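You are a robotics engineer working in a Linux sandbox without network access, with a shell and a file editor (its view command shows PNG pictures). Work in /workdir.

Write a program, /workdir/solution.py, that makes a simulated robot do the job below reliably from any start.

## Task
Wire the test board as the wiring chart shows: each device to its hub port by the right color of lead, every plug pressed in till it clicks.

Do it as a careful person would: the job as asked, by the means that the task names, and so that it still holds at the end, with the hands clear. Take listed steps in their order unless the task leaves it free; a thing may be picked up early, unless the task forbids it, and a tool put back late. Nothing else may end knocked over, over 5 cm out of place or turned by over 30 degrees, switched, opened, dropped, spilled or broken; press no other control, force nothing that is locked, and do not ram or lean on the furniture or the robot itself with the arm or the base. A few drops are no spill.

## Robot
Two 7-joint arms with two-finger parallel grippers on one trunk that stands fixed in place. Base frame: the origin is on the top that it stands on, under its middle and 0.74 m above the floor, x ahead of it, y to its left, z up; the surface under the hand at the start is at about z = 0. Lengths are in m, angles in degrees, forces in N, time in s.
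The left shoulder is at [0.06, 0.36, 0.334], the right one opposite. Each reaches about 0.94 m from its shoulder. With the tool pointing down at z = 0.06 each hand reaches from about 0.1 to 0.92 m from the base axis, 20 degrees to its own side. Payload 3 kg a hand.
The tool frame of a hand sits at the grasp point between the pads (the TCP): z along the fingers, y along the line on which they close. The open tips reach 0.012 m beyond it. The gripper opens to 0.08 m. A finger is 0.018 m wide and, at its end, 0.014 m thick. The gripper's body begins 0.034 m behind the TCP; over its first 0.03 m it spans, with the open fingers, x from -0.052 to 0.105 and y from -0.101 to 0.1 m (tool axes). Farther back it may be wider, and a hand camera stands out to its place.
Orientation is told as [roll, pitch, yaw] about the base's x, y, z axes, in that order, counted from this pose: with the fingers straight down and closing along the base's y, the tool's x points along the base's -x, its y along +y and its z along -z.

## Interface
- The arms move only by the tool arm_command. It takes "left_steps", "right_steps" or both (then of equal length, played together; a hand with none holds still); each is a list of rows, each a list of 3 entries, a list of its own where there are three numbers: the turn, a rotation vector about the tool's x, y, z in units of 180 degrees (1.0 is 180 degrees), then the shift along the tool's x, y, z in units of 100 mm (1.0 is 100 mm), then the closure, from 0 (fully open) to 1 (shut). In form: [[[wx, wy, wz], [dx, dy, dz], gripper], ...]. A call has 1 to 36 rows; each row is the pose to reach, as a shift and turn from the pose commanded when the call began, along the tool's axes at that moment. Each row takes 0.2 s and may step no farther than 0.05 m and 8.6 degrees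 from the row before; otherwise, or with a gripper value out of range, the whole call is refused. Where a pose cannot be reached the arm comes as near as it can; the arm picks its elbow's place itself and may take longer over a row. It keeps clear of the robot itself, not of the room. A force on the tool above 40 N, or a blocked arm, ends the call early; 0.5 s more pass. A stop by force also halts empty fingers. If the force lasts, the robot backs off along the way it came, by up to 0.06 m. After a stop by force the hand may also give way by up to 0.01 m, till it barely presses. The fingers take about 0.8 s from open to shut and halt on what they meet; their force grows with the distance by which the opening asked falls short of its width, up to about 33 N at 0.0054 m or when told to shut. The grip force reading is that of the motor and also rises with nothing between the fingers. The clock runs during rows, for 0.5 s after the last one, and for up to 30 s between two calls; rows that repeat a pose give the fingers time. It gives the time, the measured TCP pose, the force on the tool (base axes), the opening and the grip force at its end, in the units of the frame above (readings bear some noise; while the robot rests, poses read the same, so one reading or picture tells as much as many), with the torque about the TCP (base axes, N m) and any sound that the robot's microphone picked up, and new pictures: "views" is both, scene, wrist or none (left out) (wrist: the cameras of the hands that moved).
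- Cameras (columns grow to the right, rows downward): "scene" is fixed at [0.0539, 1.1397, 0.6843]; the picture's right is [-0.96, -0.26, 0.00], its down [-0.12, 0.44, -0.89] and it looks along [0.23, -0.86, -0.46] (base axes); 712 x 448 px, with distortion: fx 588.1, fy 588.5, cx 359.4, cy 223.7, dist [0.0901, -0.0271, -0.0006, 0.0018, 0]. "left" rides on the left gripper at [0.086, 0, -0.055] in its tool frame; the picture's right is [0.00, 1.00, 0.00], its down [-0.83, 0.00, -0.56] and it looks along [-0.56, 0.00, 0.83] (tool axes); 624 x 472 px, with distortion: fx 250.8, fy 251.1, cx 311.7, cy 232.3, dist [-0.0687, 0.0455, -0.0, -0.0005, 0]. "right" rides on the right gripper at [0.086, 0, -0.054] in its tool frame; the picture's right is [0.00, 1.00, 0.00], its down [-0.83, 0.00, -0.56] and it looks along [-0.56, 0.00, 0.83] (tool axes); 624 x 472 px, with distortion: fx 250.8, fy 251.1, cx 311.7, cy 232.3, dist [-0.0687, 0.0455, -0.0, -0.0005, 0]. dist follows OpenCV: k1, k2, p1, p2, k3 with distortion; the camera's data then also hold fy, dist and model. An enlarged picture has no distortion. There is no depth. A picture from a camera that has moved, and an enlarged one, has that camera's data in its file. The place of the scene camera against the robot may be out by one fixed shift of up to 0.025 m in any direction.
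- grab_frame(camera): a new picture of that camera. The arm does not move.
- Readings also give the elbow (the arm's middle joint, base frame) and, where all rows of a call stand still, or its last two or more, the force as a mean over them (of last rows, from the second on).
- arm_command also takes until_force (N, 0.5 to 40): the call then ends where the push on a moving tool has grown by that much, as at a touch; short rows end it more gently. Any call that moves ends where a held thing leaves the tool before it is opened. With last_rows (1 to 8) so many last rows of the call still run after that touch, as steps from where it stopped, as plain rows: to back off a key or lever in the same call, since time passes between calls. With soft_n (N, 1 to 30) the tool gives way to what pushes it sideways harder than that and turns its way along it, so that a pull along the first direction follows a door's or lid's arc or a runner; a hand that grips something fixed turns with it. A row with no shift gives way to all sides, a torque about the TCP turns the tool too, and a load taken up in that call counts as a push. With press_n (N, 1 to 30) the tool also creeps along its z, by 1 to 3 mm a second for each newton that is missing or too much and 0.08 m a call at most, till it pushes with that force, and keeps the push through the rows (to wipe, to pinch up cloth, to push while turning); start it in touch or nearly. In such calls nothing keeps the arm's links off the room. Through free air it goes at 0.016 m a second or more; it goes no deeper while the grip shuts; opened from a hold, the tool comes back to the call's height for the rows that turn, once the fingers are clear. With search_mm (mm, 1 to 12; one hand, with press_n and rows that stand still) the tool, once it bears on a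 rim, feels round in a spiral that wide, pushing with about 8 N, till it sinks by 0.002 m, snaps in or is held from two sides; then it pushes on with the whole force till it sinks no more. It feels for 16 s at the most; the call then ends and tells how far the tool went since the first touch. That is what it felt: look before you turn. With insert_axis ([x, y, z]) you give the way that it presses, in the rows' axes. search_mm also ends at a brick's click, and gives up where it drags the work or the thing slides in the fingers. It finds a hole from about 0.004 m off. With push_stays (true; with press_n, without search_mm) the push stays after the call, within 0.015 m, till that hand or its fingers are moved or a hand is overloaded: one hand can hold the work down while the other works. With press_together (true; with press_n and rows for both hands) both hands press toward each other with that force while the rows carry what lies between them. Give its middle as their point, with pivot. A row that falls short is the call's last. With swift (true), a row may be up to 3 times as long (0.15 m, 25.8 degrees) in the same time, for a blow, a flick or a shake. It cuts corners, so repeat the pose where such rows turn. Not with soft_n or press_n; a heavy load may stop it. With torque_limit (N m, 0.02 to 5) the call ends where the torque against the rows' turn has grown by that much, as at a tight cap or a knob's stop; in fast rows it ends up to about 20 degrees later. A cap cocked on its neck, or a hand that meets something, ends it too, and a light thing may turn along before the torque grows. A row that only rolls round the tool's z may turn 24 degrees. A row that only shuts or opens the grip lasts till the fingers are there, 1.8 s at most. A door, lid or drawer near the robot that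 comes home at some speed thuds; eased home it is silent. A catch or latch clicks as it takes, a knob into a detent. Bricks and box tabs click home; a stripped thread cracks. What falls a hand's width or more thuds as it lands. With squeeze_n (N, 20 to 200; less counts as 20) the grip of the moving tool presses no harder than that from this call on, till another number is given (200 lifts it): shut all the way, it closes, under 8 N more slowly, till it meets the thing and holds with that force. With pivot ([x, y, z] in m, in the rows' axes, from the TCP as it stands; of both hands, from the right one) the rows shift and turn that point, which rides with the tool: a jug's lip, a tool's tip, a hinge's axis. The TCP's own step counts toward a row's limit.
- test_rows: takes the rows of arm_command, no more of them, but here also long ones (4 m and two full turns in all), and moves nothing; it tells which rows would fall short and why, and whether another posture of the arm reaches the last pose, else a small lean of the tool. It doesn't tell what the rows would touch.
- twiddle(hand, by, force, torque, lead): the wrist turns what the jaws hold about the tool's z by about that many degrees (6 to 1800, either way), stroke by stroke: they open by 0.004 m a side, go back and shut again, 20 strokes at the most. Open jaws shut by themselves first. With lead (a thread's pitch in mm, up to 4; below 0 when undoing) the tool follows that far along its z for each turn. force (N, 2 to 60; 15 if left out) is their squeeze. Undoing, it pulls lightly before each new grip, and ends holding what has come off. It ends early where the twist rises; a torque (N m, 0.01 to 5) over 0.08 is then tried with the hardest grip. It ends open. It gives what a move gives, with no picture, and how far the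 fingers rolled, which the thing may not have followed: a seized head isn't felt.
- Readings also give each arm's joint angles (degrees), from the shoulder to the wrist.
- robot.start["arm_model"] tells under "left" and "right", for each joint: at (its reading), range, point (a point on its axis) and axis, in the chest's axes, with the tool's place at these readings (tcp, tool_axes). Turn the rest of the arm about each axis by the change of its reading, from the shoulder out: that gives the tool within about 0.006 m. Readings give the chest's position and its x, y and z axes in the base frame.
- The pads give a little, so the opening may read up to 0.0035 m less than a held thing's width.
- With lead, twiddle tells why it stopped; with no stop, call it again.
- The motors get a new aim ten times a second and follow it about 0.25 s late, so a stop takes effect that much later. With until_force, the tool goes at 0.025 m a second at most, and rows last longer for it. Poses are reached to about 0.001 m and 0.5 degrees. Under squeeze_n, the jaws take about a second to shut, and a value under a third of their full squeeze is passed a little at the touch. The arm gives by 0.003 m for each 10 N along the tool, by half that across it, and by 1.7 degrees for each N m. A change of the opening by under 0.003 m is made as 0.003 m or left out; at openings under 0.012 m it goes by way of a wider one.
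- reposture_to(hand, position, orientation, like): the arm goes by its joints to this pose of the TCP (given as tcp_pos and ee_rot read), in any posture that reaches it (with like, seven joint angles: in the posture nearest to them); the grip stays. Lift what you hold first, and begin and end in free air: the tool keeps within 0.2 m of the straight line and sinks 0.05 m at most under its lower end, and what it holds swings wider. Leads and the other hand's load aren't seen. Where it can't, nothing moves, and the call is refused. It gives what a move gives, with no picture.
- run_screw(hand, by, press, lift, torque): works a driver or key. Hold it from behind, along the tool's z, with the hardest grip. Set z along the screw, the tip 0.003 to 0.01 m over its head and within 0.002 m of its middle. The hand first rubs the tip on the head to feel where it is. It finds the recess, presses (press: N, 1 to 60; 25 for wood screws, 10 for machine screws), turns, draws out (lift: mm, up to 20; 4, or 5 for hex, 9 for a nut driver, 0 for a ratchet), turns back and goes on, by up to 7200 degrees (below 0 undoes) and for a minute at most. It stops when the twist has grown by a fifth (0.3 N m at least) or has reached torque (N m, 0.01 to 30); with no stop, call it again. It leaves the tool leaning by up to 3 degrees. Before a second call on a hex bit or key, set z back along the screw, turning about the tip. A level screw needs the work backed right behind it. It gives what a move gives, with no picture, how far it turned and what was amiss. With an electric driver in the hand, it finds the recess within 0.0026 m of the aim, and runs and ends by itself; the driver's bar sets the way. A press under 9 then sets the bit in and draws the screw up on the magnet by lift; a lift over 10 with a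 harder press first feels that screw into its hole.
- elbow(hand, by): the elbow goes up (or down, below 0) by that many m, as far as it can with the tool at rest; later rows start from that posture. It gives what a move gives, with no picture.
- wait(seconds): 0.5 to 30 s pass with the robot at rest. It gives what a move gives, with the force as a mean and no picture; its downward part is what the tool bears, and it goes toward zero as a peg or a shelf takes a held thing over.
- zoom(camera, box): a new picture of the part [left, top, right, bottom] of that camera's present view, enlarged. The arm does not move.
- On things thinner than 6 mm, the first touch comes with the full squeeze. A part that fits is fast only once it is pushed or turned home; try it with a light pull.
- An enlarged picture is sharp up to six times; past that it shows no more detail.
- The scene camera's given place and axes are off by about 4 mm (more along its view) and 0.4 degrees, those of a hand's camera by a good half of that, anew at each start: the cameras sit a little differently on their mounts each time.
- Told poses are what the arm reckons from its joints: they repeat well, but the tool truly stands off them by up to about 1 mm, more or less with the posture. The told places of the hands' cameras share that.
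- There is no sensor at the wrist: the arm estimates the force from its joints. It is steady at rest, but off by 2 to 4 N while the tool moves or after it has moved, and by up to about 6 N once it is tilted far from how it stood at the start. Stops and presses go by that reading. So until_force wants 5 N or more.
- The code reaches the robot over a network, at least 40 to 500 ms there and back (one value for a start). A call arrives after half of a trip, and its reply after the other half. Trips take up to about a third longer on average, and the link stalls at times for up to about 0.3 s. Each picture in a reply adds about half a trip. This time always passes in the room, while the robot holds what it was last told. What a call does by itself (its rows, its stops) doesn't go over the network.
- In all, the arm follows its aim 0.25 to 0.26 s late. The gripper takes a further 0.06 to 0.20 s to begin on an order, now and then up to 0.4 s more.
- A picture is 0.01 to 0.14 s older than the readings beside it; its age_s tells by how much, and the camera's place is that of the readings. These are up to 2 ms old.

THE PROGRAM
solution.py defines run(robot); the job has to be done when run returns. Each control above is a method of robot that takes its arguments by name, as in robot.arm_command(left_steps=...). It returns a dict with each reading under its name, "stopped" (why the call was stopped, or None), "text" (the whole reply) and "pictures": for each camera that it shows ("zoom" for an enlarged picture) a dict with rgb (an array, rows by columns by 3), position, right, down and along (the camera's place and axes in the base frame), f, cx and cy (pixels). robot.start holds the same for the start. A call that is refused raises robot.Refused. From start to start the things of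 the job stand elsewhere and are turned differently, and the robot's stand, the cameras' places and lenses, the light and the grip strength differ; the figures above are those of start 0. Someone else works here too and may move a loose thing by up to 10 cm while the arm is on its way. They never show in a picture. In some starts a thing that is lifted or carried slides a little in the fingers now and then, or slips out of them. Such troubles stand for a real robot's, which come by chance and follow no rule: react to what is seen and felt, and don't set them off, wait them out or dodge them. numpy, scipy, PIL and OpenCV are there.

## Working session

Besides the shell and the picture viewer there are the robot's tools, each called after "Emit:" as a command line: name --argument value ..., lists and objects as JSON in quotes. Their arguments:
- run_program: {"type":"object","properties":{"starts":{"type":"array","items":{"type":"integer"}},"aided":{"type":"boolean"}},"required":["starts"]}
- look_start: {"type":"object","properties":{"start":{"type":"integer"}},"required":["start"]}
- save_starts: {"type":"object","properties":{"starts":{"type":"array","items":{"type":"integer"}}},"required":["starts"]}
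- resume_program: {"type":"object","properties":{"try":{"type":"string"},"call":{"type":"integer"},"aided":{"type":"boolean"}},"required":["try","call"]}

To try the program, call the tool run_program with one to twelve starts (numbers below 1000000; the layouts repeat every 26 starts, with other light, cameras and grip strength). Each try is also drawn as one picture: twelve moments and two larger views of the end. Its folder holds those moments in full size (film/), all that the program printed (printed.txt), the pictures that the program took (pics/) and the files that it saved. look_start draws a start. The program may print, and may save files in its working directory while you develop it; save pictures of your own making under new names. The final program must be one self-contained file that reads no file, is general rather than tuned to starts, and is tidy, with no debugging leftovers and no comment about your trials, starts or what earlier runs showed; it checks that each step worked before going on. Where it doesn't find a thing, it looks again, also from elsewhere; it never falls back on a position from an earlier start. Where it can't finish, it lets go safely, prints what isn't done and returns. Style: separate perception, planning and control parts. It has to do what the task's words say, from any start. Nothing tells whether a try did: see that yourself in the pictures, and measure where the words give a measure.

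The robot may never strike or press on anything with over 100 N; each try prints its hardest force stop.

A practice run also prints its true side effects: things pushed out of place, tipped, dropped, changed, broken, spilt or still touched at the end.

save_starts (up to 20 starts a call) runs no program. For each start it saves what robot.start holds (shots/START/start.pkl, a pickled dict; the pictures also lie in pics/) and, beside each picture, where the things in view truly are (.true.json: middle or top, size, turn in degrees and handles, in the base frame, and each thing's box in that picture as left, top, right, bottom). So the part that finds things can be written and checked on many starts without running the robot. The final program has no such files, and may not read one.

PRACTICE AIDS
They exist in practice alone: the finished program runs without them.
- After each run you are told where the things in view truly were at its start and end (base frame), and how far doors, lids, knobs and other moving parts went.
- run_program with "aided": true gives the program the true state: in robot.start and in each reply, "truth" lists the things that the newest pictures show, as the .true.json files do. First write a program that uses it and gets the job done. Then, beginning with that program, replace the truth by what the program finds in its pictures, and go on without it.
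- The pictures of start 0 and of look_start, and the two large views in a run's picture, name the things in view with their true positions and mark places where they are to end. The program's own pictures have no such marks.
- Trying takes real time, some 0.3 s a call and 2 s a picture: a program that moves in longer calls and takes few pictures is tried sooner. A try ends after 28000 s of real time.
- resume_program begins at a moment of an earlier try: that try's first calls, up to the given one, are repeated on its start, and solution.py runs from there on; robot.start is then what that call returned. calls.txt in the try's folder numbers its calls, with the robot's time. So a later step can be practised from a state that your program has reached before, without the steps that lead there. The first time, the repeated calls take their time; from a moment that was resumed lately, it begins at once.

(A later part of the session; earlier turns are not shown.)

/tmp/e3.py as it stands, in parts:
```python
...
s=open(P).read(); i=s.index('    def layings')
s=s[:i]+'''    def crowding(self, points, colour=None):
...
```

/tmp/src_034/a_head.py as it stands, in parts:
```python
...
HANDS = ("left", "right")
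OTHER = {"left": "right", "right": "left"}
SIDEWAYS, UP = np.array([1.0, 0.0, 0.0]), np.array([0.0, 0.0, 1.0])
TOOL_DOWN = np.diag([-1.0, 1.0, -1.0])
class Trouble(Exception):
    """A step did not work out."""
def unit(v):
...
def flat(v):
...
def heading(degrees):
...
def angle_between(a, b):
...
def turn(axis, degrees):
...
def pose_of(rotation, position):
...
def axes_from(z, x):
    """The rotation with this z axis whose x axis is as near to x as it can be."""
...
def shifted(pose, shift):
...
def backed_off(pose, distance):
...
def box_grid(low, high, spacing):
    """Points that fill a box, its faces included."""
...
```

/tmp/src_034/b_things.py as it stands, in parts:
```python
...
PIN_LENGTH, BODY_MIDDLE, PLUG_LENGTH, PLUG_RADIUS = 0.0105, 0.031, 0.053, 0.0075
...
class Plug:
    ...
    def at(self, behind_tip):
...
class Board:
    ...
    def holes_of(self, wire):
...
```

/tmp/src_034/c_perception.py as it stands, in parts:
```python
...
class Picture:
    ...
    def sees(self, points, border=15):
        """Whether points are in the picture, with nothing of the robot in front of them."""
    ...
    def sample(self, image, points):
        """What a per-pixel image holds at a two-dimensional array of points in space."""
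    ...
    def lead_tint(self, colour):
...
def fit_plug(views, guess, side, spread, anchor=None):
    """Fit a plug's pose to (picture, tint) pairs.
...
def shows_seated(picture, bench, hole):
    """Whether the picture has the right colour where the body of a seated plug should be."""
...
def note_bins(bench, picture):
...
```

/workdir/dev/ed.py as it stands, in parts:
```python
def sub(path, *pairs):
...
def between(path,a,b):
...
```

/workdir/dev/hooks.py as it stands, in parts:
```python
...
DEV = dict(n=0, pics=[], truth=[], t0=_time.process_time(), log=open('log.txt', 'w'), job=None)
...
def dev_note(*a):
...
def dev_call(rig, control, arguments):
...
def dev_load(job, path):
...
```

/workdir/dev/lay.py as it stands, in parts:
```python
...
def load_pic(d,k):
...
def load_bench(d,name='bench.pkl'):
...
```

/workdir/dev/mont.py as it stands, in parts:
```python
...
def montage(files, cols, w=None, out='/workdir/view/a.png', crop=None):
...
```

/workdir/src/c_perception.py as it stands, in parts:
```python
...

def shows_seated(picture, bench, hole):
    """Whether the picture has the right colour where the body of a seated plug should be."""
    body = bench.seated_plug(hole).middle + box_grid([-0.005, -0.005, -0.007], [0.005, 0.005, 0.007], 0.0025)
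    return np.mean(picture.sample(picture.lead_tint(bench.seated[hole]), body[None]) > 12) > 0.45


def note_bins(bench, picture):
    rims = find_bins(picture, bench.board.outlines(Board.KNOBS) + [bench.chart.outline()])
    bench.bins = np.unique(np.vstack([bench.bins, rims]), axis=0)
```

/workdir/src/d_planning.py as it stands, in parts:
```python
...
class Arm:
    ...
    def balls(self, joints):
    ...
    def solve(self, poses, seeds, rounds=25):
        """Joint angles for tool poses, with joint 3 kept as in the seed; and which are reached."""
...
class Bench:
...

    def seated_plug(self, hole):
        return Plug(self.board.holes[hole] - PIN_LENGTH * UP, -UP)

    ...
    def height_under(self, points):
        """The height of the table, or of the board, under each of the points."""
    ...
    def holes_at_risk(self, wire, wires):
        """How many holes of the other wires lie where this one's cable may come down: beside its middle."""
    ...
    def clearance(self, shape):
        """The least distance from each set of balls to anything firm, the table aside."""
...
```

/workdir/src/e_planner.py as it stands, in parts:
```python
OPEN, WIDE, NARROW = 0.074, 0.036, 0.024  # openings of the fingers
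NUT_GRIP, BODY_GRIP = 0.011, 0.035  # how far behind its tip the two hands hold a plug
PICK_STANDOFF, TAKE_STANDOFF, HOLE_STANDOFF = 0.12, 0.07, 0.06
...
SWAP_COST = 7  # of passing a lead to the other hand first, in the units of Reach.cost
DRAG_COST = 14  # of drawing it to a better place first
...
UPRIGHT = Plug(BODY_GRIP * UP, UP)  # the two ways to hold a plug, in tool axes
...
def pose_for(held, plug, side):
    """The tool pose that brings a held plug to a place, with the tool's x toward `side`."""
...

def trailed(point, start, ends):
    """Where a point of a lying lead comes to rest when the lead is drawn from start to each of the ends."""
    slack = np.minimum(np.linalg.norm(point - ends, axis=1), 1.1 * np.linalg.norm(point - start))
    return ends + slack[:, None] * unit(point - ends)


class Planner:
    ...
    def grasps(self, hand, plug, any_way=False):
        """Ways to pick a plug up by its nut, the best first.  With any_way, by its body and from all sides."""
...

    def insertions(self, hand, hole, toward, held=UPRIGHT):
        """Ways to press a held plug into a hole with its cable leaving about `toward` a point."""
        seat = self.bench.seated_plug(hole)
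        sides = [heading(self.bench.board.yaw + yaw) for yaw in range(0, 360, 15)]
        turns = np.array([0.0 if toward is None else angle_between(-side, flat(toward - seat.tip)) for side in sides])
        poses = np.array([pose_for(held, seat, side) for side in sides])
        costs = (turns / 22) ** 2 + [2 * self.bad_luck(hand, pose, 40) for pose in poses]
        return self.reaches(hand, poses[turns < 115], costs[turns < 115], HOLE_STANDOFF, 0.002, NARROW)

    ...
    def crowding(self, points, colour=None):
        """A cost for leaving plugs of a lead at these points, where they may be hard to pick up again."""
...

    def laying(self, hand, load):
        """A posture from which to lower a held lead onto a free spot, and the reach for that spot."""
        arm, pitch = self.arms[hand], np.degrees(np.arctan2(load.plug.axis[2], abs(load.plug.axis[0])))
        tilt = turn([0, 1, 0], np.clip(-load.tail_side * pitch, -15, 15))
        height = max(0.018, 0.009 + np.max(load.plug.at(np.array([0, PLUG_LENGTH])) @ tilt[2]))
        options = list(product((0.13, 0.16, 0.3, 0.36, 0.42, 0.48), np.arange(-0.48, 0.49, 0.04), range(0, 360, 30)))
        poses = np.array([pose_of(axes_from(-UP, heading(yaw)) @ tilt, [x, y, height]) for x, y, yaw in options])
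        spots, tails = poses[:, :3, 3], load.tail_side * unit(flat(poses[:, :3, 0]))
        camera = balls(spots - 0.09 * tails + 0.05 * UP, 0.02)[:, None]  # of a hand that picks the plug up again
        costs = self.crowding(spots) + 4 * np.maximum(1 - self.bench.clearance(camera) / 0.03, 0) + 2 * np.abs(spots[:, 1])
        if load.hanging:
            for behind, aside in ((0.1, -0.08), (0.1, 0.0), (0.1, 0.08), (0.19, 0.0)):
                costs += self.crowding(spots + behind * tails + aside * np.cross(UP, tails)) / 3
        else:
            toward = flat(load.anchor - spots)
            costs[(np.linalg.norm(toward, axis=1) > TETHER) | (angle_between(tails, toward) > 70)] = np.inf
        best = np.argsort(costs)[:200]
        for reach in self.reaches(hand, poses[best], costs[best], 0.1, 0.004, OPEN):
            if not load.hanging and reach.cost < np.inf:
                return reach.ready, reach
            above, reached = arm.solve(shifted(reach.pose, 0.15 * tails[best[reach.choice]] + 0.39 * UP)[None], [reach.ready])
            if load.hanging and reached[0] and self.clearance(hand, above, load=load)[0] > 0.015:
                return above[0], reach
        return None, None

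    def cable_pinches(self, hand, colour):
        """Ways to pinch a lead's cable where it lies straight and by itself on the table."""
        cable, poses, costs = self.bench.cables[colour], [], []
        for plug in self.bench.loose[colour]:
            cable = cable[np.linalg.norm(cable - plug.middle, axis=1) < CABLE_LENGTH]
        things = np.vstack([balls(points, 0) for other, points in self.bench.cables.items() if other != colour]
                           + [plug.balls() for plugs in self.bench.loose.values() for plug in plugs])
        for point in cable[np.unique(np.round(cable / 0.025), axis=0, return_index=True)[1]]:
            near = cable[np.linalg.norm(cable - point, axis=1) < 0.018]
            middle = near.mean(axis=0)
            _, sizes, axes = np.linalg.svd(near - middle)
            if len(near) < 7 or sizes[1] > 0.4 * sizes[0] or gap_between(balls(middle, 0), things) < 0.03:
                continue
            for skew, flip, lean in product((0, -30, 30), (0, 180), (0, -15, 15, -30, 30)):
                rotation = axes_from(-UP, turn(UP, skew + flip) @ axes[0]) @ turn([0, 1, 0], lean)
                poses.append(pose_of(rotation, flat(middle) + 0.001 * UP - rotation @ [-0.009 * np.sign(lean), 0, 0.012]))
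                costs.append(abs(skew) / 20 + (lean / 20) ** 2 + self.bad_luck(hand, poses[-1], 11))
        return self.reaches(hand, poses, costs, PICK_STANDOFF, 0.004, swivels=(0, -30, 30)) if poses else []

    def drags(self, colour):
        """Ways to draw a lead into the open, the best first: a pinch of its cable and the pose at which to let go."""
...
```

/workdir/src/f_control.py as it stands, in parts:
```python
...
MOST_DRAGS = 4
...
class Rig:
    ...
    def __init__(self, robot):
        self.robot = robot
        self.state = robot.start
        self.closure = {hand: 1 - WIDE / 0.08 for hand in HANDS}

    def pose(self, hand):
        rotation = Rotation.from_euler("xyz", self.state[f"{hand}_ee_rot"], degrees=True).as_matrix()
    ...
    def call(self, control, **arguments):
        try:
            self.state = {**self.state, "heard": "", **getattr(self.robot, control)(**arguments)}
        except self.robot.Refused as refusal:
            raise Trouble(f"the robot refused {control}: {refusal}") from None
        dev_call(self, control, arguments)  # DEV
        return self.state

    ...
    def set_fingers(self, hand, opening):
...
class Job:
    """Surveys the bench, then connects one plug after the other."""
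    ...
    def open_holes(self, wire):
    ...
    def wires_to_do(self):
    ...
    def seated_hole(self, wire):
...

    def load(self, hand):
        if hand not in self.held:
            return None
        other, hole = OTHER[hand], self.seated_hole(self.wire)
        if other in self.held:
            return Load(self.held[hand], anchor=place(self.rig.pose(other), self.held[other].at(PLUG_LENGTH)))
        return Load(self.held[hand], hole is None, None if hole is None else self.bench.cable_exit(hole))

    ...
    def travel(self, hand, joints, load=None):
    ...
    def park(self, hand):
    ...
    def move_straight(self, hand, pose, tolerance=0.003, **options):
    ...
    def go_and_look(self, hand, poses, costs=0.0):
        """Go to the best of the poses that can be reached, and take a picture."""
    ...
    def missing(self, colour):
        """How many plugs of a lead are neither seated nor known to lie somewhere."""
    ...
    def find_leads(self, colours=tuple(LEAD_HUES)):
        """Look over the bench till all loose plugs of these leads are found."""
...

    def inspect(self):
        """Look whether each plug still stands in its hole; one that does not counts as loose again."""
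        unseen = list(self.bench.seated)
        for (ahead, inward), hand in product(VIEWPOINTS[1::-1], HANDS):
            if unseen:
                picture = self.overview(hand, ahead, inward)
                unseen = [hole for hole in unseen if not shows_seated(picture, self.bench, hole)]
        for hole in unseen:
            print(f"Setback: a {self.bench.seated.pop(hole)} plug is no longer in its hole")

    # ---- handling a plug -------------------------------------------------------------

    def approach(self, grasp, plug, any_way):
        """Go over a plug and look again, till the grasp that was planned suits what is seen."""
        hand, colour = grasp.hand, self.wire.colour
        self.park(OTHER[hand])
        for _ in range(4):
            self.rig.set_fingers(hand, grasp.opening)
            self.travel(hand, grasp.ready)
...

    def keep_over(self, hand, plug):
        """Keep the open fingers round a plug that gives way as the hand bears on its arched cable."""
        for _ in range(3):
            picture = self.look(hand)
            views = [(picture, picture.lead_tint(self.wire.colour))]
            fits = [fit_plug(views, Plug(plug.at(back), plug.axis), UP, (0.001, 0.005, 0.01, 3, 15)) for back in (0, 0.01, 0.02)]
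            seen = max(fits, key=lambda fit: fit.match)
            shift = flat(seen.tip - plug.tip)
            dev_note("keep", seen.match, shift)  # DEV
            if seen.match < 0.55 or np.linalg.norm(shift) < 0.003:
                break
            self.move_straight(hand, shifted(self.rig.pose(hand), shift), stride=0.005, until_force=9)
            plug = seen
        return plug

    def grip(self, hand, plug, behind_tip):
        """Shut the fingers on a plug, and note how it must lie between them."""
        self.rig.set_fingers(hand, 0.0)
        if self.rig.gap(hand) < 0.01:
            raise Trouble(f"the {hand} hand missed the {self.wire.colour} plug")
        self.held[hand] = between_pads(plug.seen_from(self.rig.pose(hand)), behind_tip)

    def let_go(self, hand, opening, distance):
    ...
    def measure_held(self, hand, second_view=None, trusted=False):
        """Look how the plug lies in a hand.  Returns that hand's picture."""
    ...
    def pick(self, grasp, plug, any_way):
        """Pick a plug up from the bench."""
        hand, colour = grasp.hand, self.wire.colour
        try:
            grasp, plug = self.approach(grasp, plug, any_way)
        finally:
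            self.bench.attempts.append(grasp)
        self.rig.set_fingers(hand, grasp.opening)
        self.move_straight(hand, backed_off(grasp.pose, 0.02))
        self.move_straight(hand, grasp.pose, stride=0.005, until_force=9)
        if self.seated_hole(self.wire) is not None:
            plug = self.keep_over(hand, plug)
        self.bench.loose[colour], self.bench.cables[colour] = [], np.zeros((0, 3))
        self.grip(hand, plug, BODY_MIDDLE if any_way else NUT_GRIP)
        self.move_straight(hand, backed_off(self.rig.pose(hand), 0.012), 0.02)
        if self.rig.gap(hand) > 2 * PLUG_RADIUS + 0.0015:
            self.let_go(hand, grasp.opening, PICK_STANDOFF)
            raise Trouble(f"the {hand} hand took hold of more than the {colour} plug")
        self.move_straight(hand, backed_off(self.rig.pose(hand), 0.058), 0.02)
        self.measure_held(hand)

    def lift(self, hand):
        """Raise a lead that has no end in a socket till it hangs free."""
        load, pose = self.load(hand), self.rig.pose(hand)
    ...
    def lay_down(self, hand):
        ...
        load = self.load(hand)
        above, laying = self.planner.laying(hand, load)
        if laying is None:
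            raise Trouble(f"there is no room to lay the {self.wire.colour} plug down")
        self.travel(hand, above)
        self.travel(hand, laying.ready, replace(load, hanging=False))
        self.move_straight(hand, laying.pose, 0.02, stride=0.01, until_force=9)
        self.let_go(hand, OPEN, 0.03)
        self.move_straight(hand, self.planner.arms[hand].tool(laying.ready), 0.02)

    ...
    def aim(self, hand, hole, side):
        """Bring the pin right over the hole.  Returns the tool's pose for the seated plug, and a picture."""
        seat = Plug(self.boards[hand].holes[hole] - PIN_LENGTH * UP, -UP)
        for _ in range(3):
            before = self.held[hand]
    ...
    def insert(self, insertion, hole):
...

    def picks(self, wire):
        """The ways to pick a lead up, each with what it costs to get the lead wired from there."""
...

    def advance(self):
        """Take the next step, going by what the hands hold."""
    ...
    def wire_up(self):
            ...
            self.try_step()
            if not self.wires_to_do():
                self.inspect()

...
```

```bash
cd /workdir; cat > /tmp/s1.py <<'E'
exec(open('/workdir/dev/lay.py').read())
import os
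def score(p,b,hole,colour):
    seat=b.seated_plug(hole)
    f=fit_plug([(p,p.lead_tint(colour))],seat,SIDEWAYS,(0.001,0.001,0.001,1,1))
    return f.match
for d in sorted(glob.glob('/workdir/runs/034*'))+['/workdir/runs/035_start10','/workdir/runs/035_start22']:
    b,D=load_bench(d); n=len(pickle.load(open(d+'/pics.pkl','rb')))
    p=load_pic(d,n-1)
    print(d[-12:],p.meta['hand'],' '.join('%s%d:%.2f/%.2f'%(c[0],h,np.mean(p.sample(p.lead_tint(c),(b.seated_plug(h).middle+box_grid([-0.005,-0.005,-0.007],[0.005,0.005,0.007],0.0025))[None])>12),score(p,b,h,c)) for h,c in sorted(b.seated.items())))
E
python3 /tmp/s1.py
```

```text
034_start100 left b0:0.74/0.60 r1:0.98/0.79 y3:0.99/0.75 p4:0.90/0.70 g5:0.80/0.57 r6:0.76/0.62 y7:0.83/0.65 b8:0.99/0.69 g9:0.99/0.77 p10:1.00/0.79
034_start101 right b0:0.52/0.58 r1:0.95/0.75 y3:1.00/0.76 p4:0.95/0.68 g5:0.81/0.56 r6:0.83/0.75 y7:1.00/0.77 b8:0.50/0.61 g9:0.97/0.72 p10:1.00/0.68
034_start102 right b0:0.93/0.75 r1:0.96/0.75 y3:1.00/0.79 p4:0.81/0.65 g5:0.59/0.36 r6:0.75/0.69 y7:1.00/0.74 b8:1.00/0.76 g9:0.93/0.81 p10:1.00/0.69
034_start103 left b0:0.92/0.79 r1:0.51/0.42 y3:1.00/0.57 p4:0.72/0.49 g5:0.62/0.41 r6:0.70/0.73 y7:0.96/0.77 b8:1.00/0.74 g9:0.98/0.82 p10:1.00/0.66
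034_start104 left b0:0.45/0.34 r1:0.92/0.76 y3:1.00/0.72 p4:0.91/0.71 g5:0.79/0.69 r6:0.83/0.72 y7:1.00/0.77 b8:0.99/0.71 g9:0.96/0.66 p10:0.99/0.80
034_start105 left b0:0.74/0.67 r1:0.99/0.74 y3:1.00/0.69 p4:0.95/0.63 g5:0.61/0.60 r6:0.92/0.76 y7:1.00/0.58 b8:1.00/0.67 g9:1.00/0.84 p10:1.00/0.84
034_start106 left b0:0.79/0.66 r1:0.94/0.77 y3:0.98/0.75 p4:0.83/0.71 g5:0.83/0.66 r6:0.86/0.65 y7:0.98/0.69 b8:1.00/0.70 g9:0.95/0.75 p10:1.00/0.79
034_start107 right b0:0.73/0.66 r1:0.87/0.74 y3:0.98/0.75 p4:0.46/0.36 g5:0.83/0.63 r6:0.66/0.57 y7:1.00/0.71 b8:1.00/0.66 g9:0.93/0.78 p10:1.00/0.78
034_start108 left b0:0.80/0.54 r1:0.99/0.78 y3:1.00/0.75 p4:0.76/0.66 g5:0.97/0.74 r6:0.93/0.74 y7:1.00/0.67 b8:1.00/0.73 g9:0.96/0.74 p10:0.99/0.69
034_start109 left b0:0.56/0.41 r1:0.96/0.72 y3:0.99/0.79 p4:0.56/0.44 g5:0.37/0.53 r6:0.98/0.79 y7:1.00/0.72 b8:1.00/0.70 g9:0.93/0.69 p10:0.99/0.84
034_start110 left b0:0.91/0.73 r1:0.97/0.64 y3:1.00/0.82 p4:0.59/0.43 g5:0.57/0.45 r6:0.95/0.76 y7:1.00/0.75 b8:1.00/0.68 g9:1.00/0.86 p10:1.00/0.84
034_start111 left b0:0.87/0.78 r1:0.87/0.72 y3:0.98/0.83 p4:0.34/0.38 g5:0.62/0.39 r6:0.98/0.72 y7:0.97/0.75 b8:0.99/0.67 g9:0.81/0.78 p10:0.96/0.85
/035_start10 left b0:0.86/0.71 r1:0.93/0.76 y3:1.00/0.75 p4:0.85/0.71 g5:0.75/0.65 r6:0.82/0.72 y7:0.82/0.73 b8:0.60/0.51 g9:0.65/0.60 p10:0.95/0.78
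/035_start22 left b0:0.93/0.73 r1:0.96/0.77 y3:1.00/0.71 p4:0.89/0.71 g5:0.56/0.40 r6:0.74/0.56 y7:1.00/0.76 b8:0.72/0.60 g9:0.93/0.79 p10:1.00/0.76
```

```bash
cd /workdir; python3 -c "
import sys; sys.path.insert(0,'/workdir/dev')
from mont import montage
import glob
d='runs/035_start11/'
ps=sorted(glob.glob(d+'p[0-9]*.png'))
montage([d+'p117.png',d+'p118.png',d+'p120.png',ps[-3]],2)
"; sed -n 700,725p runs/035_start11/log.txt | cut -c1-200
```

```text
681 t1318 rep l [0.3324, -0.2565, 0.1189] [66, 37, 1, 98, -1, 46, -158] F [0.9, 0.1, -0.5] gap 0.014   
682 t1320 arm l [0.3307, -0.2561, 0.0911] [65, 40, 1, 98, -1, 43, -158] F [1.7, -0.2, -0.1] gap 0.014 {'until_force': 15}  
    pic 122 left call 684
    held left purple m0.80 tip [ 1.2  0.3 34.1] axis [ 0.006 -0.003  1.   ] err [ 0.2 -0.1  0.7] tilt 1/0.0
    cable 0 None
685 t1326 arm l [0.331, -0.2577, 0.0731] [65, 42, 2, 97, -1, 41, -158] F [-0.1, -0.2, -1.5] gap 0.014 {'until_force': 15}  
686 t1328 arm l [0.3309, -0.2588, 0.067] [65, 43, 2, 97, -1, 41, -158] F [0.5, -0.1, -0.3] gap 0.014 {'until_force': 6} stopped in row 4 (left hand): the force on the tool changed  stopped in row 4 (l
    touch 0.0095
687 t1345 arm l [0.3295, -0.2572, 0.0613] [63, 43, 4, 97, -4, 41, -157] F [2.3, 1.7, 7.5] gap 0.014 {'press_n': 15, 'search_mm': 5}  the left tool went since the first touch: [-0.0014, 0.0016, -0.0046
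    searched 0.0038 [-0.0012  0.0007 -0.0038]
688 t1347 arm l [0.33, -0.258, 0.0574] [63, 44, 4, 96, -4, 41, -156] F [0.8, 5.3, 19.2] gap 0.014   heard: snap
    pressed -0.0001 [0.8, 5.3, 19.2] snap
689 t1349 arm l [0.3301, -0.2581, 0.0578] [62, 44, 4, 96, -4, 41, -156] F [1.2, -0.1, 1.2] gap 0.0241   
690 t1351 arm l [0.3296, -0.2574, 0.1472] [61, 34, 6, 97, -4, 49, -156] F [1.5, 0.1, 0.0] gap 0.0241   
STEP call 690 t1351 purple {} {5: 'green', 9: 'green', 4: 'purple', 1: 'red', 6: 'red', 0: 'blue', 8: 'blue', 10: 'purple'}
    fetch ['10.7 yellow left [ 0.269 -0.338] 0', '12.2 yellow left [ 0.266 -0.358] 1', '16.9 yellow left [ 0.218 -0.331] 0']
691 t1354 arm l [0.3295, -0.2575, 0.1469] [61, 35, 6, 97, -4, 49, -156] F [1.5, 0.0, 0.3] gap 0.0361   
692 t1357 rep l [0.3765, -0.2903, 0.1978] [49, 38, 18, 86, -11, 54, -85] F [1.9, -0.5, -0.5] gap 0.0361   
693 t1360 rep l [0.2733, -0.3155, 0.1328] [46, 42, 30, 97, -23, 37, -16] F [3.1, -0.2, -0.9] gap 0.0361   
    pic 123 left call 695
696 t1363 arm l [0.27, -0.3287, 0.0598] [50, 51, 25, 92, -25, 33, -12] F [1.2, -0.9, -0.3] gap 0.0361   
    pic 124 left call 698
    near yellow m0.84 tip [ 271.3 -326.2    7.2] axis [ 0.127  0.987 -0.103] err [-1.1  2.6  1.9] tilt 90/84.1
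699 t1366 arm l [0.2708, -0.3321, 0.0345] [52, 54, 24, 90, -26, 32, -12] F [1.0, -0.6, -0.4] gap 0.0361   
700 t1368 arm l [0.2702, -0.3358, 0.0157] [52, 57, 23, 88, -26, 30, -11] F [0.0, -0.3, 0.1] gap 0.0361 {'until_force': 9}  
701 t1369 arm l [0.2702, -0.3358, 0.0155] [52, 57, 23, 88, -26, 30, -11] F [-0.2, -0.2, 0.3] gap 0.0137   
```

View /workdir/view/a.png

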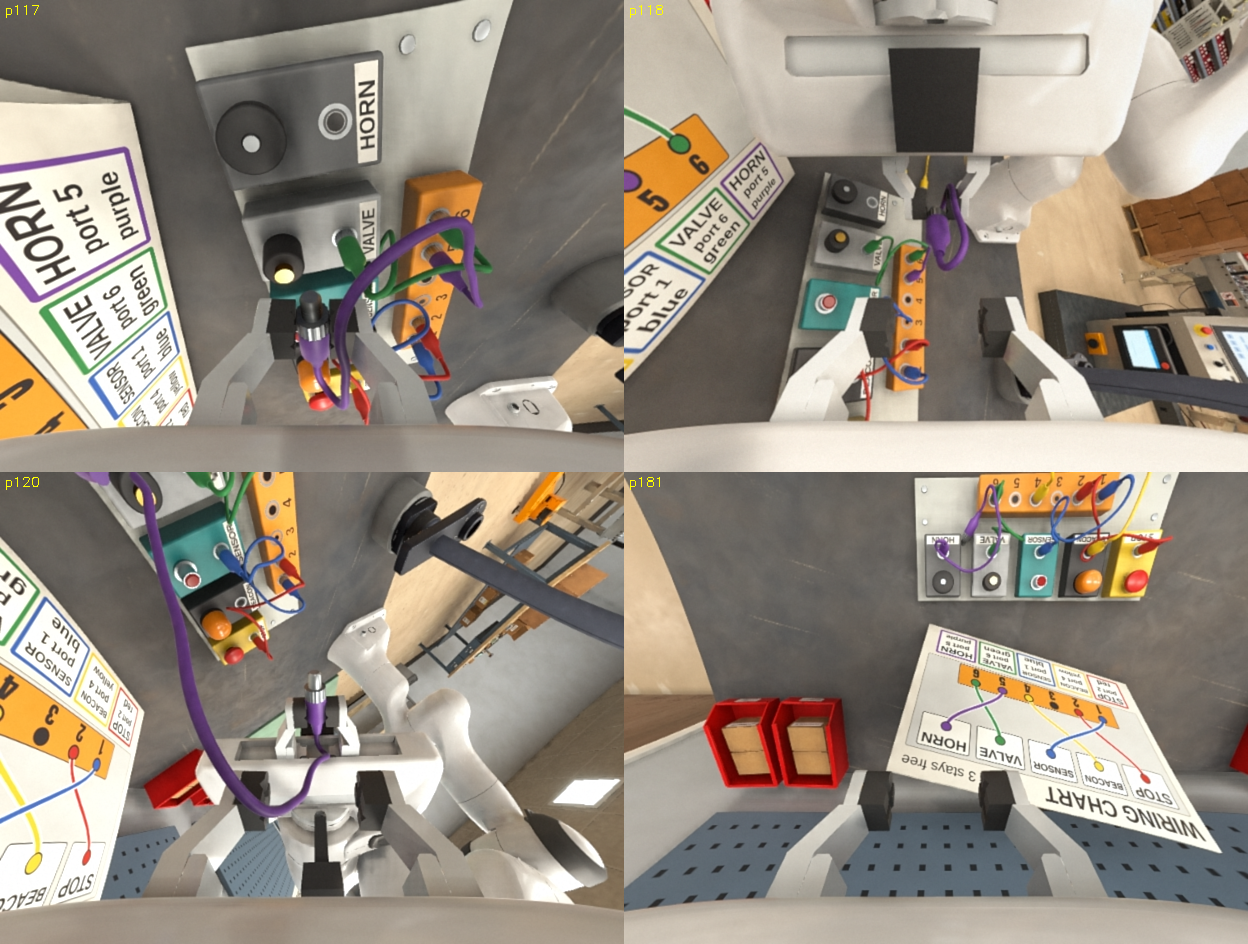

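```bash
cd /workdir; for d in runs/035*; do echo $d; grep "SETBACK\|FORCED" $d/log.txt | cut -c1-110 | uniq -c | head -30; done; sed -n 262,271p src/e_planner.py
```

```text
runs/035_start10
      2     FORCED lay down
      1     SETBACK the purple plug slipped out of the right hand
      2     FORCED lay down
      1     SETBACK the green plug slipped out of the right hand
      1     FORCED lay down
      1     SETBACK end
runs/035_start11
      1     FORCED lay down
      1     SETBACK there is no room to lay the green plug down
      1     FORCED lay down
      1     SETBACK the purple plug slipped out of the right hand
      2     SETBACK the right hand fell short of its aim: stopped in row 2 (right hand): the force on the tool changed
      1     SETBACK the purple plug is not where the left hand can pick it up
      1     FORCED lay down
      1     SETBACK the purple plug is not where the right hand can pick it up
      1     FORCED lay down
      1     SETBACK the blue plug slipped out of the left hand
      1     FORCED lay down
      1     SETBACK the yellow plug has slid in the left hand
      2     SETBACK no plug can be picked up
      1     SETBACK the purple plug is not where the left hand can pick it up
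      2     SETBACK no plug can be picked up
      2     SETBACK the purple plug is not where the left hand can pick it up
      1     SETBACK no plug can be picked up
      1     SETBACK end
runs/035_start22
      2     FORCED lay down
      1     SETBACK the yellow plug slipped out of the left hand
      1     SETBACK the right hand fell short of its aim: stopped in row 5 (right hand): the force on the tool changed
      1     FORCED lay down
      1     SETBACK the right hand missed the purple plug
      2     SETBACK the purple plug cannot be made out in the right hand
      1     FORCED lay down
      1     SETBACK the red plug slipped out of the left hand
      1     FORCED lay down
      1     SETBACK end
runs/035_start23
      1     FORCED lay down
      1     SETBACK the green plug is not where the right hand can pick it up
      1     FORCED lay down
      1     SETBACK the red plug slipped out of the right hand
      2     FORCED lay down
      1     SETBACK the purple plug slipped out of the right hand
      1     FORCED lay down
     10     SETBACK no plug can be picked up
      1     SETBACK end
runs/035_start25
      1     FORCED lay down
      1     SETBACK there is no room to lay the purple plug down
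      1     FORCED lay down
      1     SETBACK the red plug slipped out of the right hand
      1     FORCED lay down
      3     SETBACK the green plug is not where the right hand can pick it up
      1     SETBACK the green plug is not where the left hand can pick it up
      1     SETBACK the green plug is not where the right hand can pick it up
      1     FORCED lay down
      1     SETBACK the blue plug slipped out of the right hand
      1     SETBACK the right arm did not get through: None
      1     FORCED lay down
      7     SETBACK no plug can be picked up
      1     SETBACK the blue plug is not where the left hand can pick it up
      2     SETBACK no plug can be picked up
      1     SETBACK end
runs/035_start3
      1     FORCED lay down
      3     SETBACK the green plug is not where the right hand can pick it up
      1     SETBACK the green plug is not where the left hand can pick it up
      1     FORCED lay down
      1     SETBACK the purple plug slipped out of the right hand
      2     FORCED lay down
      1     SETBACK the red plug slipped out of the right hand
      1     FORCED lay down
     10     SETBACK no plug can be picked up
      1     SETBACK end
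runs/035_start8
      2     FORCED lay down
      1     SETBACK the blue plug slipped out of the left hand
      2     FORCED lay down
      1     SETBACK the yellow plug slipped out of the left hand
      1     FORCED lay down
      1     SETBACK no plug can be picked up
      2     SETBACK the yellow plug is not where the right hand can pick it up
      1     SETBACK the yellow plug is not where the left hand can pick it up
      1     SETBACK the yellow plug could not be made out well enough
      1     SETBACK the yellow plug is not where the left hand can pick it up
      1     SETBACK the yellow plug is not where the right hand can pick it up
      2     SETBACK the yellow plug could not be made out well enough
      1     SETBACK the yellow plug is not where the right hand can pick it up
      1     SETBACK end
runs/035_start9
      2     FORCED lay down
      1     SETBACK the purple plug slipped out of the right hand
      2     FORCED lay down
      1     SETBACK the yellow plug slipped out of the left hand
      1     SETBACK the right hand fell short of its aim: stopped in row 6 (right hand): the force on the tool changed
      1     SETBACK the left hand fell short of its aim: stopped in row 5 (left hand): the force on the tool changed b
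      1     SETBACK the left hand fell short of its aim: stopped in row 4 (left hand): the force on the tool changed b
      1     SETBACK the right hand fell short of its aim: stopped in row 5 (right hand): the force on the tool changed
      1     SETBACK the left hand took hold of more than the red plug
      1     FORCED lay down
      1     SETBACK end
    def lifts(self, hand, joints, load):
        """Postures in which a lead that was picked up hangs free."""
        pose = self.arms[hand].tool(joints)
        inward = unit(flat(self.bench.board.middle - pose[:3, 3]))
        steps = list(product((0, 0.06, 0.12, 0.2), (0, 0.06, 0.12), (0.41, 0.47, 0.55)))
        poses = [pose_of(pose[:3, :3], flat(pose[:3, 3]) + inward * a + [b, 0, z]) for a, b, z in steps]
        found = self.reaches(hand, poses, [10 * (a + b + z) for a, b, z in steps], load=load, swivels=(joints[2],))
        return [reach for reach in found if abs(reach.joints[6] - joints[6]) < 100]

    def handovers(self, giver, start, load):
```

```bash
cd /workdir; cp -r src /tmp/src_035; cat > /tmp/e1.py <<'E'
exec(open('/workdir/dev/ed.py').read())
# perception
sub(C, (between(C, 'def shows_seated(', 'def note_bins('), '''def seated_shares(pictures, bench, hole):
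    """In each picture that shows the place: how much of a seated plug's body has the colour that it should."""
    body = bench.seated_plug(hole).middle + box_grid([-0.003, -0.003, -0.002], [0.003, 0.003, 0.012], 0.002)
    return [np.mean(picture.sample(picture.lead_tint(bench.seated[hole]), body[None]) > 12)
            for picture in pictures if picture.sees(body, 5).all()]


def vacated_holes(pictures, bench, pops):
    """The holes whose plugs are gone: those that no picture shows, and for each pop heard the most doubtful one."""
    shares = {hole: seated_shares(pictures, bench, hole) for hole in bench.seated}
    dev_note("shares", pops, {hole: np.round(seen, 2).tolist() for hole, seen in shares.items()})  # DEV
    holes = sorted((hole for hole in shares if shares[hole]), key=lambda hole: np.mean(shares[hole]))
    return [hole for rank, hole in enumerate(holes) if max(shares[hole]) < 0.45 or rank < pops and np.mean(shares[hole]) < 0.7]


'''))
# planner
sub(P, ('''    def insertions(self, hand, hole, toward, held=UPRIGHT):
        """Ways to press a held plug into a hole with its cable leaving about `toward` a point."""''',
'''    def insertions(self, hand, hole, toward, held=UPRIGHT, standoff=HOLE_STANDOFF):
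        """Ways to have a held plug in a hole with its cable leaving about `toward` a point."""'''),
 ('costs[turns < 115], HOLE_STANDOFF, 0.002, NARROW)', 'costs[turns < 115], standoff, 0.002, NARROW)'))
# control
sub(F, ('''        self.closure = {hand: 1 - WIDE / 0.08 for hand in HANDS}
''', '''        self.closure = {hand: 1 - WIDE / 0.08 for hand in HANDS}
        self.pops = 0  # how often a plug was heard to come out since the last inspection
'''),
 ('''        dev_call(self, control, arguments)  # DEV
''', '''        self.pops += "pop" in str(self.state["heard"])
        dev_call(self, control, arguments)  # DEV
'''),
 (between(F, '    def inspect(self):', '    # ---- handling a plug'), '''    def side_view(self, hand, yaw):
        """A slanting picture of the board; it is taken from the hand's own side at a yaw of 90."""
        if OTHER[hand] not in self.held:
            self.park(OTHER[hand])
        options = list(product((yaw, yaw - 20, yaw + 20), (0.25, 0.32)))
        turns = [turn(UP, -way if hand == "left" else way) for way, _ in options]
        poses = [pose_of(rotation @ TOOL_DOWN, flat(self.bench.board.middle) + rotation @ [-height / 2, 0, height])
                 for rotation, (_, height) in zip(turns, options)]
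        return self.go_and_look(hand, poses, [abs(way - yaw) / 20 + 10 * height for way, height in options])

    def inspect(self):
        """Look whether each plug still stands in its hole; one that does not counts as loose again."""
        pictures = []
        for hand, yaw in product(HANDS, (90, 160)):
            if hand not in self.held:
                with suppress(Trouble):
                    pictures.append(self.side_view(hand, yaw))
        for hole in vacated_holes(pictures, self.bench, self.rig.pops):
            print(f"Setback: a {self.bench.seated.pop(hole)} plug is no longer in its hole")
        self.rig.pops = 0

'''),
 (between(F, '    def keep_over(', '    def grip('), ''),
 ('''        if self.seated_hole(self.wire) is not None:
            plug = self.keep_over(hand, plug)
''', ''),
 ('''    def lift(self, hand):''', '''    def unplug(self, grasp, hole):
        """Take a lead up by its seated plug, when its other one was let go or has come out."""
        hand, colour, seat = grasp.hand, self.wire.colour, self.seat(grasp.hand, hole)
        pose = pose_for(UPRIGHT, seat, grasp.pose[:3, 0])
        self.bench.attempts.append(grasp)
        self.park(OTHER[hand])
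        self.rig.set_fingers(hand, NARROW)
        self.travel(hand, grasp.ready)
        self.move_straight(hand, backed_off(pose, HOLE_STANDOFF), until_force=9)
        self.move_straight(hand, pose, stride=0.005, until_force=9)
        self.grip(hand, seat, BODY_GRIP)
        self.move_straight(hand, backed_off(pose, HOLE_STANDOFF), 0.02, stride=0.005)
        del self.bench.seated[hole]
        self.bench.forget(colour)
        self.rig.pops = max(self.rig.pops - 1, 0)
        self.measure_held(hand, trusted=True)

    def lift(self, hand):'''),
 ('''        self.bench.loose[colour], self.bench.cables[colour] = [], np.zeros((0, 3))
''', '''        self.bench.forget(colour)
'''),
 ('''        seat = Plug(self.boards[hand].holes[hole] - PIN_LENGTH * UP, -UP)
        for _ in range(3):''', '''        seat = self.seat(hand, hole)
        for _ in range(3):'''),
 ('''    def load(self, hand):''', '''    def seat(self, hand, hole):
        """Where a plug stands in this hole, as one arm reckons it."""
        return Plug(self.boards[hand].holes[hole] - PIN_LENGTH * UP, -UP)

    def load(self, hand):'''),
 (between(F, '    def picks(self, wire):', '    def advance(self):'), '''    def ways_to_fetch(self, wire):
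        """The ways to get hold of a lead: what it costs to wire it from there, the action and its arguments."""
        holes, hole, loose = self.bench.board.holes_of(wire), self.seated_hole(wire), self.bench.loose[wire.colour]
        wiring = {hand: self.planner.wiring(hand, holes)[0] for hand in HANDS}
        from_upright = {hand: min(wiring[hand], SWAP_COST + wiring[OTHER[hand]], 2 * DRAG_COST) for hand in HANDS}
        if hole is not None:
            toward = loose[0].middle if loose else None
            return [(from_upright[hand] + grasp.cost, self.unplug, (grasp, hole)) for hand in HANDS
                    for grasp in self.planner.insertions(hand, hole, toward, standoff=PICK_STANDOFF)[:1]]
        ways, dragging = [], DRAG_COST + 3 * wire.drags
        for hand, plug, any_way in product(HANDS, loose, (False, True)):
            cost = SWAP_COST + from_upright[hand] if any_way else from_upright[OTHER[hand]]
            ways += [(cost + grasp.cost, self.pick, (grasp, plug, any_way)) for grasp in self.planner.grasps(hand, plug, any_way)[:1]]
        if wire.drags < MOST_DRAGS and all(way[0] > dragging for way in ways):
            ways += [(dragging, self.drag, drag) for drag in self.planner.drags(wire.colour)[:1]]
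        return ways

    def fetch(self):
        """Get hold of the lead that is cheapest to go on with.  One that is begun, or in the way, comes first."""
        self.wire, wires = None, self.wires_to_do()
        lost = [wire.colour for wire in wires if self.missing(wire.colour)]
        if lost:
            self.find_leads(lost)
        options = []
        for wire in wires:
            is_begun = self.seated_hole(wire) is not None
            on_board = any(self.bench.height_under(plug.middle) > 0.02 for plug in self.bench.loose[wire.colour])
            rank = 2 * self.bench.holes_at_risk(wire, wires) - 20 * is_begun - 10 * on_board
            options += [(rank + cost, wire, action, arguments) for cost, action, arguments in self.ways_to_fetch(wire)]
        dev_note("fetch", ['%.1f %s %s %s %s' % (s[0], s[1].colour, s[3][0].hand, s[3][0].pose[:2, 3].round(3), s[3][2] if len(s[3]) > 2 else s[2].__name__) for s in sorted(options, key=lambda s: s[0])[:4]])  # DEV
        if not options:
            raise Trouble("no plug can be picked up")
        _, self.wire, action, arguments = min(options, key=lambda option: option[0])
        action(*arguments)

'''),
 ('''            if not self.wires_to_do():
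                self.inspect()''', '''            if self.rig.pops or not self.wires_to_do():
                self.inspect()'''))
sub(D, ('''    def seated_plug(self, hole):''', '''    def forget(self, colour):
        self.loose[colour], self.cables[colour] = [], np.zeros((0, 3))

    def seated_plug(self, hole):'''))
E
python3 /tmp/e1.py; cat dev/ed.py; git diff --stat 2>/dev/null | tail -1; diff <(cat /tmp/src_035/*.py) <(cat src/*.py) | grep -c '^[<>]'
```

```text
def sub(path, *pairs):
    s=open(path).read()
    for a,b in pairs:
        assert s.count(a)==1,(path,a[:70],s.count(a))
        s=s.replace(a,b)
    open(path,'w').write(s)
def between(path,a,b):
    s=open(path).read(); i=s.index(a); return s[i:s.index(b,i)]
C,D,P,F='/workdir/src/c_perception.py','/workdir/src/d_planning.py','/workdir/src/e_planner.py','/workdir/src/f_control.py'
129
```

```bash
cd /workdir; cat > /tmp/u1.py <<'E'
import pickle,glob,time,re
src=''.join(l for l in ''.join(open(f).read() for f in sorted(glob.glob('/workdir/src/[a-z]_*.py'))).splitlines(True))
import os; os.chdir('/tmp')
exec(src); exec(open('/workdir/dev/hooks.py').read())
class R: pass
def job_at(path):
    D=pickle.load(open(path,'rb')); r=R(); r.start=D['start']; j=Job(r); dev_load(j,path); return j
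E
cat > /tmp/u2.py <<'E'
exec(open('/tmp/u1.py').read())
for d in sorted(glob.glob('/workdir/runs/035*'))[:4]:
    seen=set()
    for f in sorted(glob.glob(d+'/step*.pkl')):
        j=job_at(f)
        for w in j.wires:
            if j.seated_hole(w) is None or not j.open_holes(w) or w.colour in seen: continue
            if not j.held:
                seen.add(w.colour); t=time.time()
                print(d[-11:],w.colour,j.seated_hole(w),[round(j.planner.wiring(h,j.bench.board.holes_of(w))[0],1) for h in HANDS],[(round(c,1),a[0].hand) for c,_,a in j.ways_to_fetch(w)],'%.1fs'%(time.time()-t))
        if len(j.held)==1 and j.seated_hole(j.wire) is not None:
            (h,p),=j.held.items()
            if j.planner.laying(h,j.load(h))[1] is None: print('   no laying',f[-24:],h,p.axis.round(1),j.seated_hole(j.wire))
E
python3 /tmp/u2.py
```

```text
035_start10 blue 0 [np.float64(7.2), np.float64(2.5)] [(np.float64(13.3), 'left'), (np.float64(4.4), 'right')] 2.6s
035_start10 purple 10 [np.float64(2.4), np.float64(11.8)] [(np.float64(4.3), 'left'), (np.float64(16.2), 'right')] 3.6s
035_start10 yellow 7 [np.float64(4.3), np.float64(3.8)] [(np.float64(7.3), 'left'), (np.float64(5.7), 'right')] 2.2s
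035_start10 green 5 [np.float64(2.5), np.float64(11.2)] [(np.float64(4.3), 'left'), (np.float64(15.6), 'right')] 2.9s
035_start10 red 6 [np.float64(12.4), np.float64(2.6)] [(np.float64(16.4), 'left'), (np.float64(4.5), 'right')] 3.5s
035_start11 purple 10 [np.float64(2.6), inf] [(np.float64(4.5), 'left')] 1.7s
   no laying /035_start11/step124.pkl right [ 1. -0. -0.] 5
   no laying /035_start11/step127.pkl right [ 1. -0. -0.] 5
   no laying /035_start11/step225.pkl right [ 1. -0. -0.] 4
035_start11 red 1 [np.float64(4.7), np.float64(5.1)] [(np.float64(6.6), 'left'), (np.float64(9.3), 'right')] 2.9s
035_start11 blue 0 [np.float64(3.0), np.float64(6.0)] [(np.float64(4.9), 'left'), (np.float64(8.7), 'right')] 3.2s
   no laying /035_start11/step658.pkl right [ 1.  -0.  -0.1] 4
035_start11 yellow 3 [np.float64(4.3), inf] [(np.float64(6.2), 'left'), (np.float64(20.4), 'right')] 1.1s
   no laying /035_start11/step815.pkl left [ 1.  -0.  -0.1] 3
035_start22 blue 0 [np.float64(6.9), np.float64(2.5)] [(np.float64(13.1), 'left'), (np.float64(4.4), 'right')] 2.4s
035_start22 yellow 7 [np.float64(3.9), np.float64(3.7)] [(np.float64(6.8), 'left'), (np.float64(5.6), 'right')] 2.2s
035_start22 purple 10 [np.float64(2.5), np.float64(12.0)] [(np.float64(4.4), 'left'), (np.float64(16.3), 'right')] 3.5s
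035_start22 red 6 [np.float64(12.2), np.float64(2.6)] [(np.float64(16.3), 'left'), (np.float64(4.5), 'right')] 3.6s
035_start22 green 5 [np.float64(2.5), np.float64(11.3)] [(np.float64(4.3), 'left'), (np.float64(15.6), 'right')] 2.9s
035_start23 green 5 [np.float64(2.8), inf] [(np.float64(4.7), 'left')] 1.6s
035_start23 red 1 [np.float64(4.5), np.float64(5.5)] [(np.float64(6.4), 'left'), (np.float64(9.7), 'right')] 2.6s
035_start23 blue 8 [np.float64(2.9), np.float64(6.1)] [(np.float64(4.8), 'left'), (np.float64(9.8), 'right')] 2.7s
   no laying /035_start23/step417.pkl right [ 1.  -0.  -0.1] 8
   no laying /035_start23/step517.pkl right [ 1. -0. -0.] 4
035_start23 purple 4 [np.float64(3.2), inf] [(np.float64(5.1), 'left')] 1.8s
035_start23 yellow 3 [np.float64(3.6), inf] [(np.float64(5.5), 'left'), (np.float64(19.7), 'right')] 1.1s
```

```bash
cd /workdir; cat > /tmp/e2.py <<'E'
exec(open('/workdir/dev/ed.py').read())
sub(F, (', SWAP_COST + wiring[OTHER[hand]], 2 * DRAG_COST)', ', SWAP_COST + wiring[OTHER[hand]])'),
 ('''            ways += [(cost + grasp.cost, self.pick, (grasp, plug, any_way)) for grasp in self.planner.grasps(hand, plug, any_way)[:1]]
''', '''            grasps = self.planner.grasps(hand, plug, any_way) if cost < np.inf else []
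            ways += [(cost + grasp.cost, self.pick, (grasp, plug, any_way)) for grasp in grasps[:1]]
'''),
 ('''        above, laying = self.planner.laying(hand, load)
        if laying is None:
            raise Trouble(f"there is no room to lay the {self.wire.colour} plug down")
        self.travel(hand, above)
        self.travel(hand, laying.ready, replace(load, hanging=False))
''', '''        above, laying = self.planner.laying(hand, load) if load.hanging else self.planner.lowering(hand, load)
        if laying is None:
            raise Trouble(f"there is no room to lay the {self.wire.colour} plug down")
        self.travel(hand, above)
        self.travel(hand, laying.ready, replace(load, hanging=False))
'''),
 ('''        self.let_go(hand, OPEN, 0.03)
''', '''        self.let_go(hand, laying.opening, 0.03)
'''))
sub(P, (between(P, '    def laying(self', '    def cable_pinches('), '''    def laying(self, hand, load):
        """A posture from which to lower a hanging lead onto a free spot, and the reach for that spot."""
        arm = self.arms[hand]
        poses = resting_poses(load, list(product((0.13, 0.16, 0.3, 0.36, 0.42, 0.48), np.arange(-0.48, 0.49, 0.04), (0.0,))))
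        spots, tails = poses[:, :3, 3], load.tail_side * unit(flat(poses[:, :3, 0]))
        camera = balls(spots - 0.09 * tails + 0.05 * UP, 0.02)[:, None]  # of a hand that picks the plug up again
        costs = self.crowding(spots) + 4 * np.maximum(1 - self.bench.clearance(camera) / 0.03, 0) + 2 * np.abs(spots[:, 1])
        for behind, aside in ((0.1, -0.08), (0.1, 0.0), (0.1, 0.08), (0.19, 0.0)):
            costs += self.crowding(spots + behind * tails + aside * np.cross(UP, tails)) / 3
        best = np.argsort(costs)[:200]
        for reach in self.reaches(hand, poses[best], costs[best], 0.1, 0.004, OPEN):
            above, reached = arm.solve(shifted(reach.pose, 0.15 * tails[best[reach.choice]] + 0.39 * UP)[None], [reach.ready])
            if reached[0] and self.clearance(hand, above, load=load)[0] > 0.015:
                return above[0], reach
        return None, None

    def lowering(self, hand, load):
        """The same for a plug whose mate is seated: it is let go near that one, as low as there is room."""
        spots = [flat(load.anchor) + distance * heading(yaw) + rise * UP
                 for distance, yaw, rise in product((0.12, 0.17), range(0, 360, 20), (0.0, 0.05))]
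        poses = resting_poses(load, spots)
        turns = angle_between(load.tail_side * flat(poses[:, :3, 0]), flat(load.anchor - poses[:, :3, 3]))
        costs = (turns / 45) ** 2 + 100 * poses[:, 2, 3] + self.crowding(poses[:, :3, 3]) / 4
        reaches = self.reaches(hand, poses[turns < 100], costs[turns < 100], 0.08, 0.004)
        return (reaches[0].ready, reaches[0]) if reaches else (None, None)

'''),
 ('''def trailed(point''', '''def resting_poses(load, spots):
    """Tool poses, turned every way, in which a held plug all but rests on each of the spots."""
    pitch = np.degrees(np.arctan2(load.plug.axis[2], abs(load.plug.axis[0])))
    tilt = turn([0, 1, 0], np.clip(-load.tail_side * pitch, -15, 15))
    height = max(0.018, 0.009 + np.max(load.plug.at(np.array([0, PLUG_LENGTH])) @ tilt[2]))
    return np.array([pose_of(axes_from(-UP, heading(yaw)) @ tilt, spot + height * UP) for spot in spots for yaw in range(0, 360, 30)])


def trailed(point'''))
E
python3 /tmp/e2.py; cat > /tmp/u3.py <<'E'
exec(open('/tmp/u1.py').read())
from collections import Counter
cnt=Counter()
for d in sorted(glob.glob('/workdir/runs/035*')):
    seen=set()
    for f in sorted(glob.glob(d+'/step*.pkl')):
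        j=job_at(f)
        if len(j.held)==1 and j.seated_hole(j.wire) is not None:
            (h,p),=j.held.items()
            key=(j.wire.colour,h,round(p.axis[2]))
            if key in seen: continue
            seen.add(key); t=time.time()
            r=j.planner.lowering(h,j.load(h))[1]
            cnt[None if r is None else round(r.pose[2,3],2)]+=1
    print(d[-11:],dict(cnt),'%.1f'%(time.time()-t))
    # side views
    out=[]
    for hand,yaw in product(HANDS,(90,160)):
        options = list(product((yaw, yaw - 20, yaw + 20), (0.25, 0.32)))
        turns = [turn(UP, -way if hand == "left" else way) for way, _ in options]
        poses = [pose_of(rotation @ TOOL_DOWN, flat(j.bench.board.middle) + rotation @ [-height / 2, 0, height]) for rotation, (_, height) in zip(turns, options)]
        rs=j.planner.reaches(hand,poses,[abs(way - yaw) / 20 + 10 * height for way, height in options],least=0.025)
        out.append((len(rs),options[rs[0].choice],round(rs[0].cost,1),rs[0].pose[:3,3].round(2).tolist()) if rs else None)
    print('  ',out)
E
python3 /tmp/u3.py | sed 's/np.float64//g'
```

```text
035_start10 {(0.07): 2, (0.02): 7, (0.05): 1, (0.04): 4} 0.3
   [(6, (110, 0.32), (4.4), [0.35, 0.15, 0.32]), (6, (160, 0.25), (2.5), [0.42, 0.04, 0.25]), (6, (110, 0.32), (4.4), [0.35, -0.15, 0.32]), (6, (160, 0.25), (2.5), [0.42, -0.04, 0.25])]
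035_start11 {(0.07): 5, (0.02): 11, (0.05): 1, (0.04): 9} 0.2
   [(6, (90, 0.25), (2.5), [0.3, 0.03, 0.25]), (6, (160, 0.25), (2.5), [0.42, -0.06, 0.25]), (4, (110, 0.32), (5.7), [0.35, -0.25, 0.32]), (6, (160, 0.25), (2.5), [0.42, -0.14, 0.25])]
035_start22 {(0.07): 7, (0.02): 16, (0.05): 1, (0.04): 14} 0.2
   [(6, (110, 0.32), (4.4), [0.35, 0.15, 0.32]), (6, (160, 0.25), (2.5), [0.42, 0.04, 0.25]), (6, (110, 0.32), (4.4), [0.35, -0.15, 0.32]), (6, (160, 0.25), (2.5), [0.42, -0.04, 0.25])]
035_start23 {(0.07): 10, (0.02): 20, (0.05): 2, (0.04): 16} 0.2
   [(6, (90, 0.25), (2.5), [0.3, 0.03, 0.25]), (6, (160, 0.25), (2.5), [0.42, -0.06, 0.25]), (4, (110, 0.32), (5.7), [0.36, -0.25, 0.32]), (6, (160, 0.25), (2.5), [0.42, -0.14, 0.25])]
035_start25 {(0.07): 12, (0.02): 26, (0.05): 2, (0.04): 19} 0.2
   [(6, (90, 0.25), (2.5), [0.3, 0.02, 0.25]), (6, (160, 0.25), (2.5), [0.42, -0.06, 0.25]), (4, (110, 0.32), (5.7), [0.35, -0.25, 0.32]), (6, (160, 0.25), (2.5), [0.42, -0.14, 0.25])]
/035_start3 {(0.07): 16, (0.02): 31, (0.05): 2, (0.04): 22} 0.2
   [(6, (90, 0.25), (2.5), [0.3, 0.02, 0.25]), (6, (160, 0.25), (2.5), [0.42, -0.06, 0.25]), (4, (110, 0.32), (5.7), [0.36, -0.25, 0.32]), (6, (160, 0.25), (2.5), [0.42, -0.14, 0.25])]
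/035_start8 {(0.07): 19, (0.02): 38, (0.05): 2, (0.04): 25} 0.2
   [(6, (110, 0.32), (4.4), [0.35, 0.15, 0.32]), (6, (160, 0.25), (2.5), [0.42, 0.04, 0.25]), (6, (110, 0.32), (4.4), [0.35, -0.15, 0.32]), (6, (160, 0.25), (2.5), [0.42, -0.04, 0.25])]
/035_start9 {(0.07): 21, (0.02): 43, (0.05): 4, (0.04): 28} 0.2
   [(6, (110, 0.32), (4.4), [0.36, 0.15, 0.32]), (6, (160, 0.25), (2.5), [0.42, 0.04, 0.25]), (6, (110, 0.32), (4.4), [0.36, -0.15, 0.32]), (6, (160, 0.25), (2.5), [0.42, -0.04, 0.25])]
```

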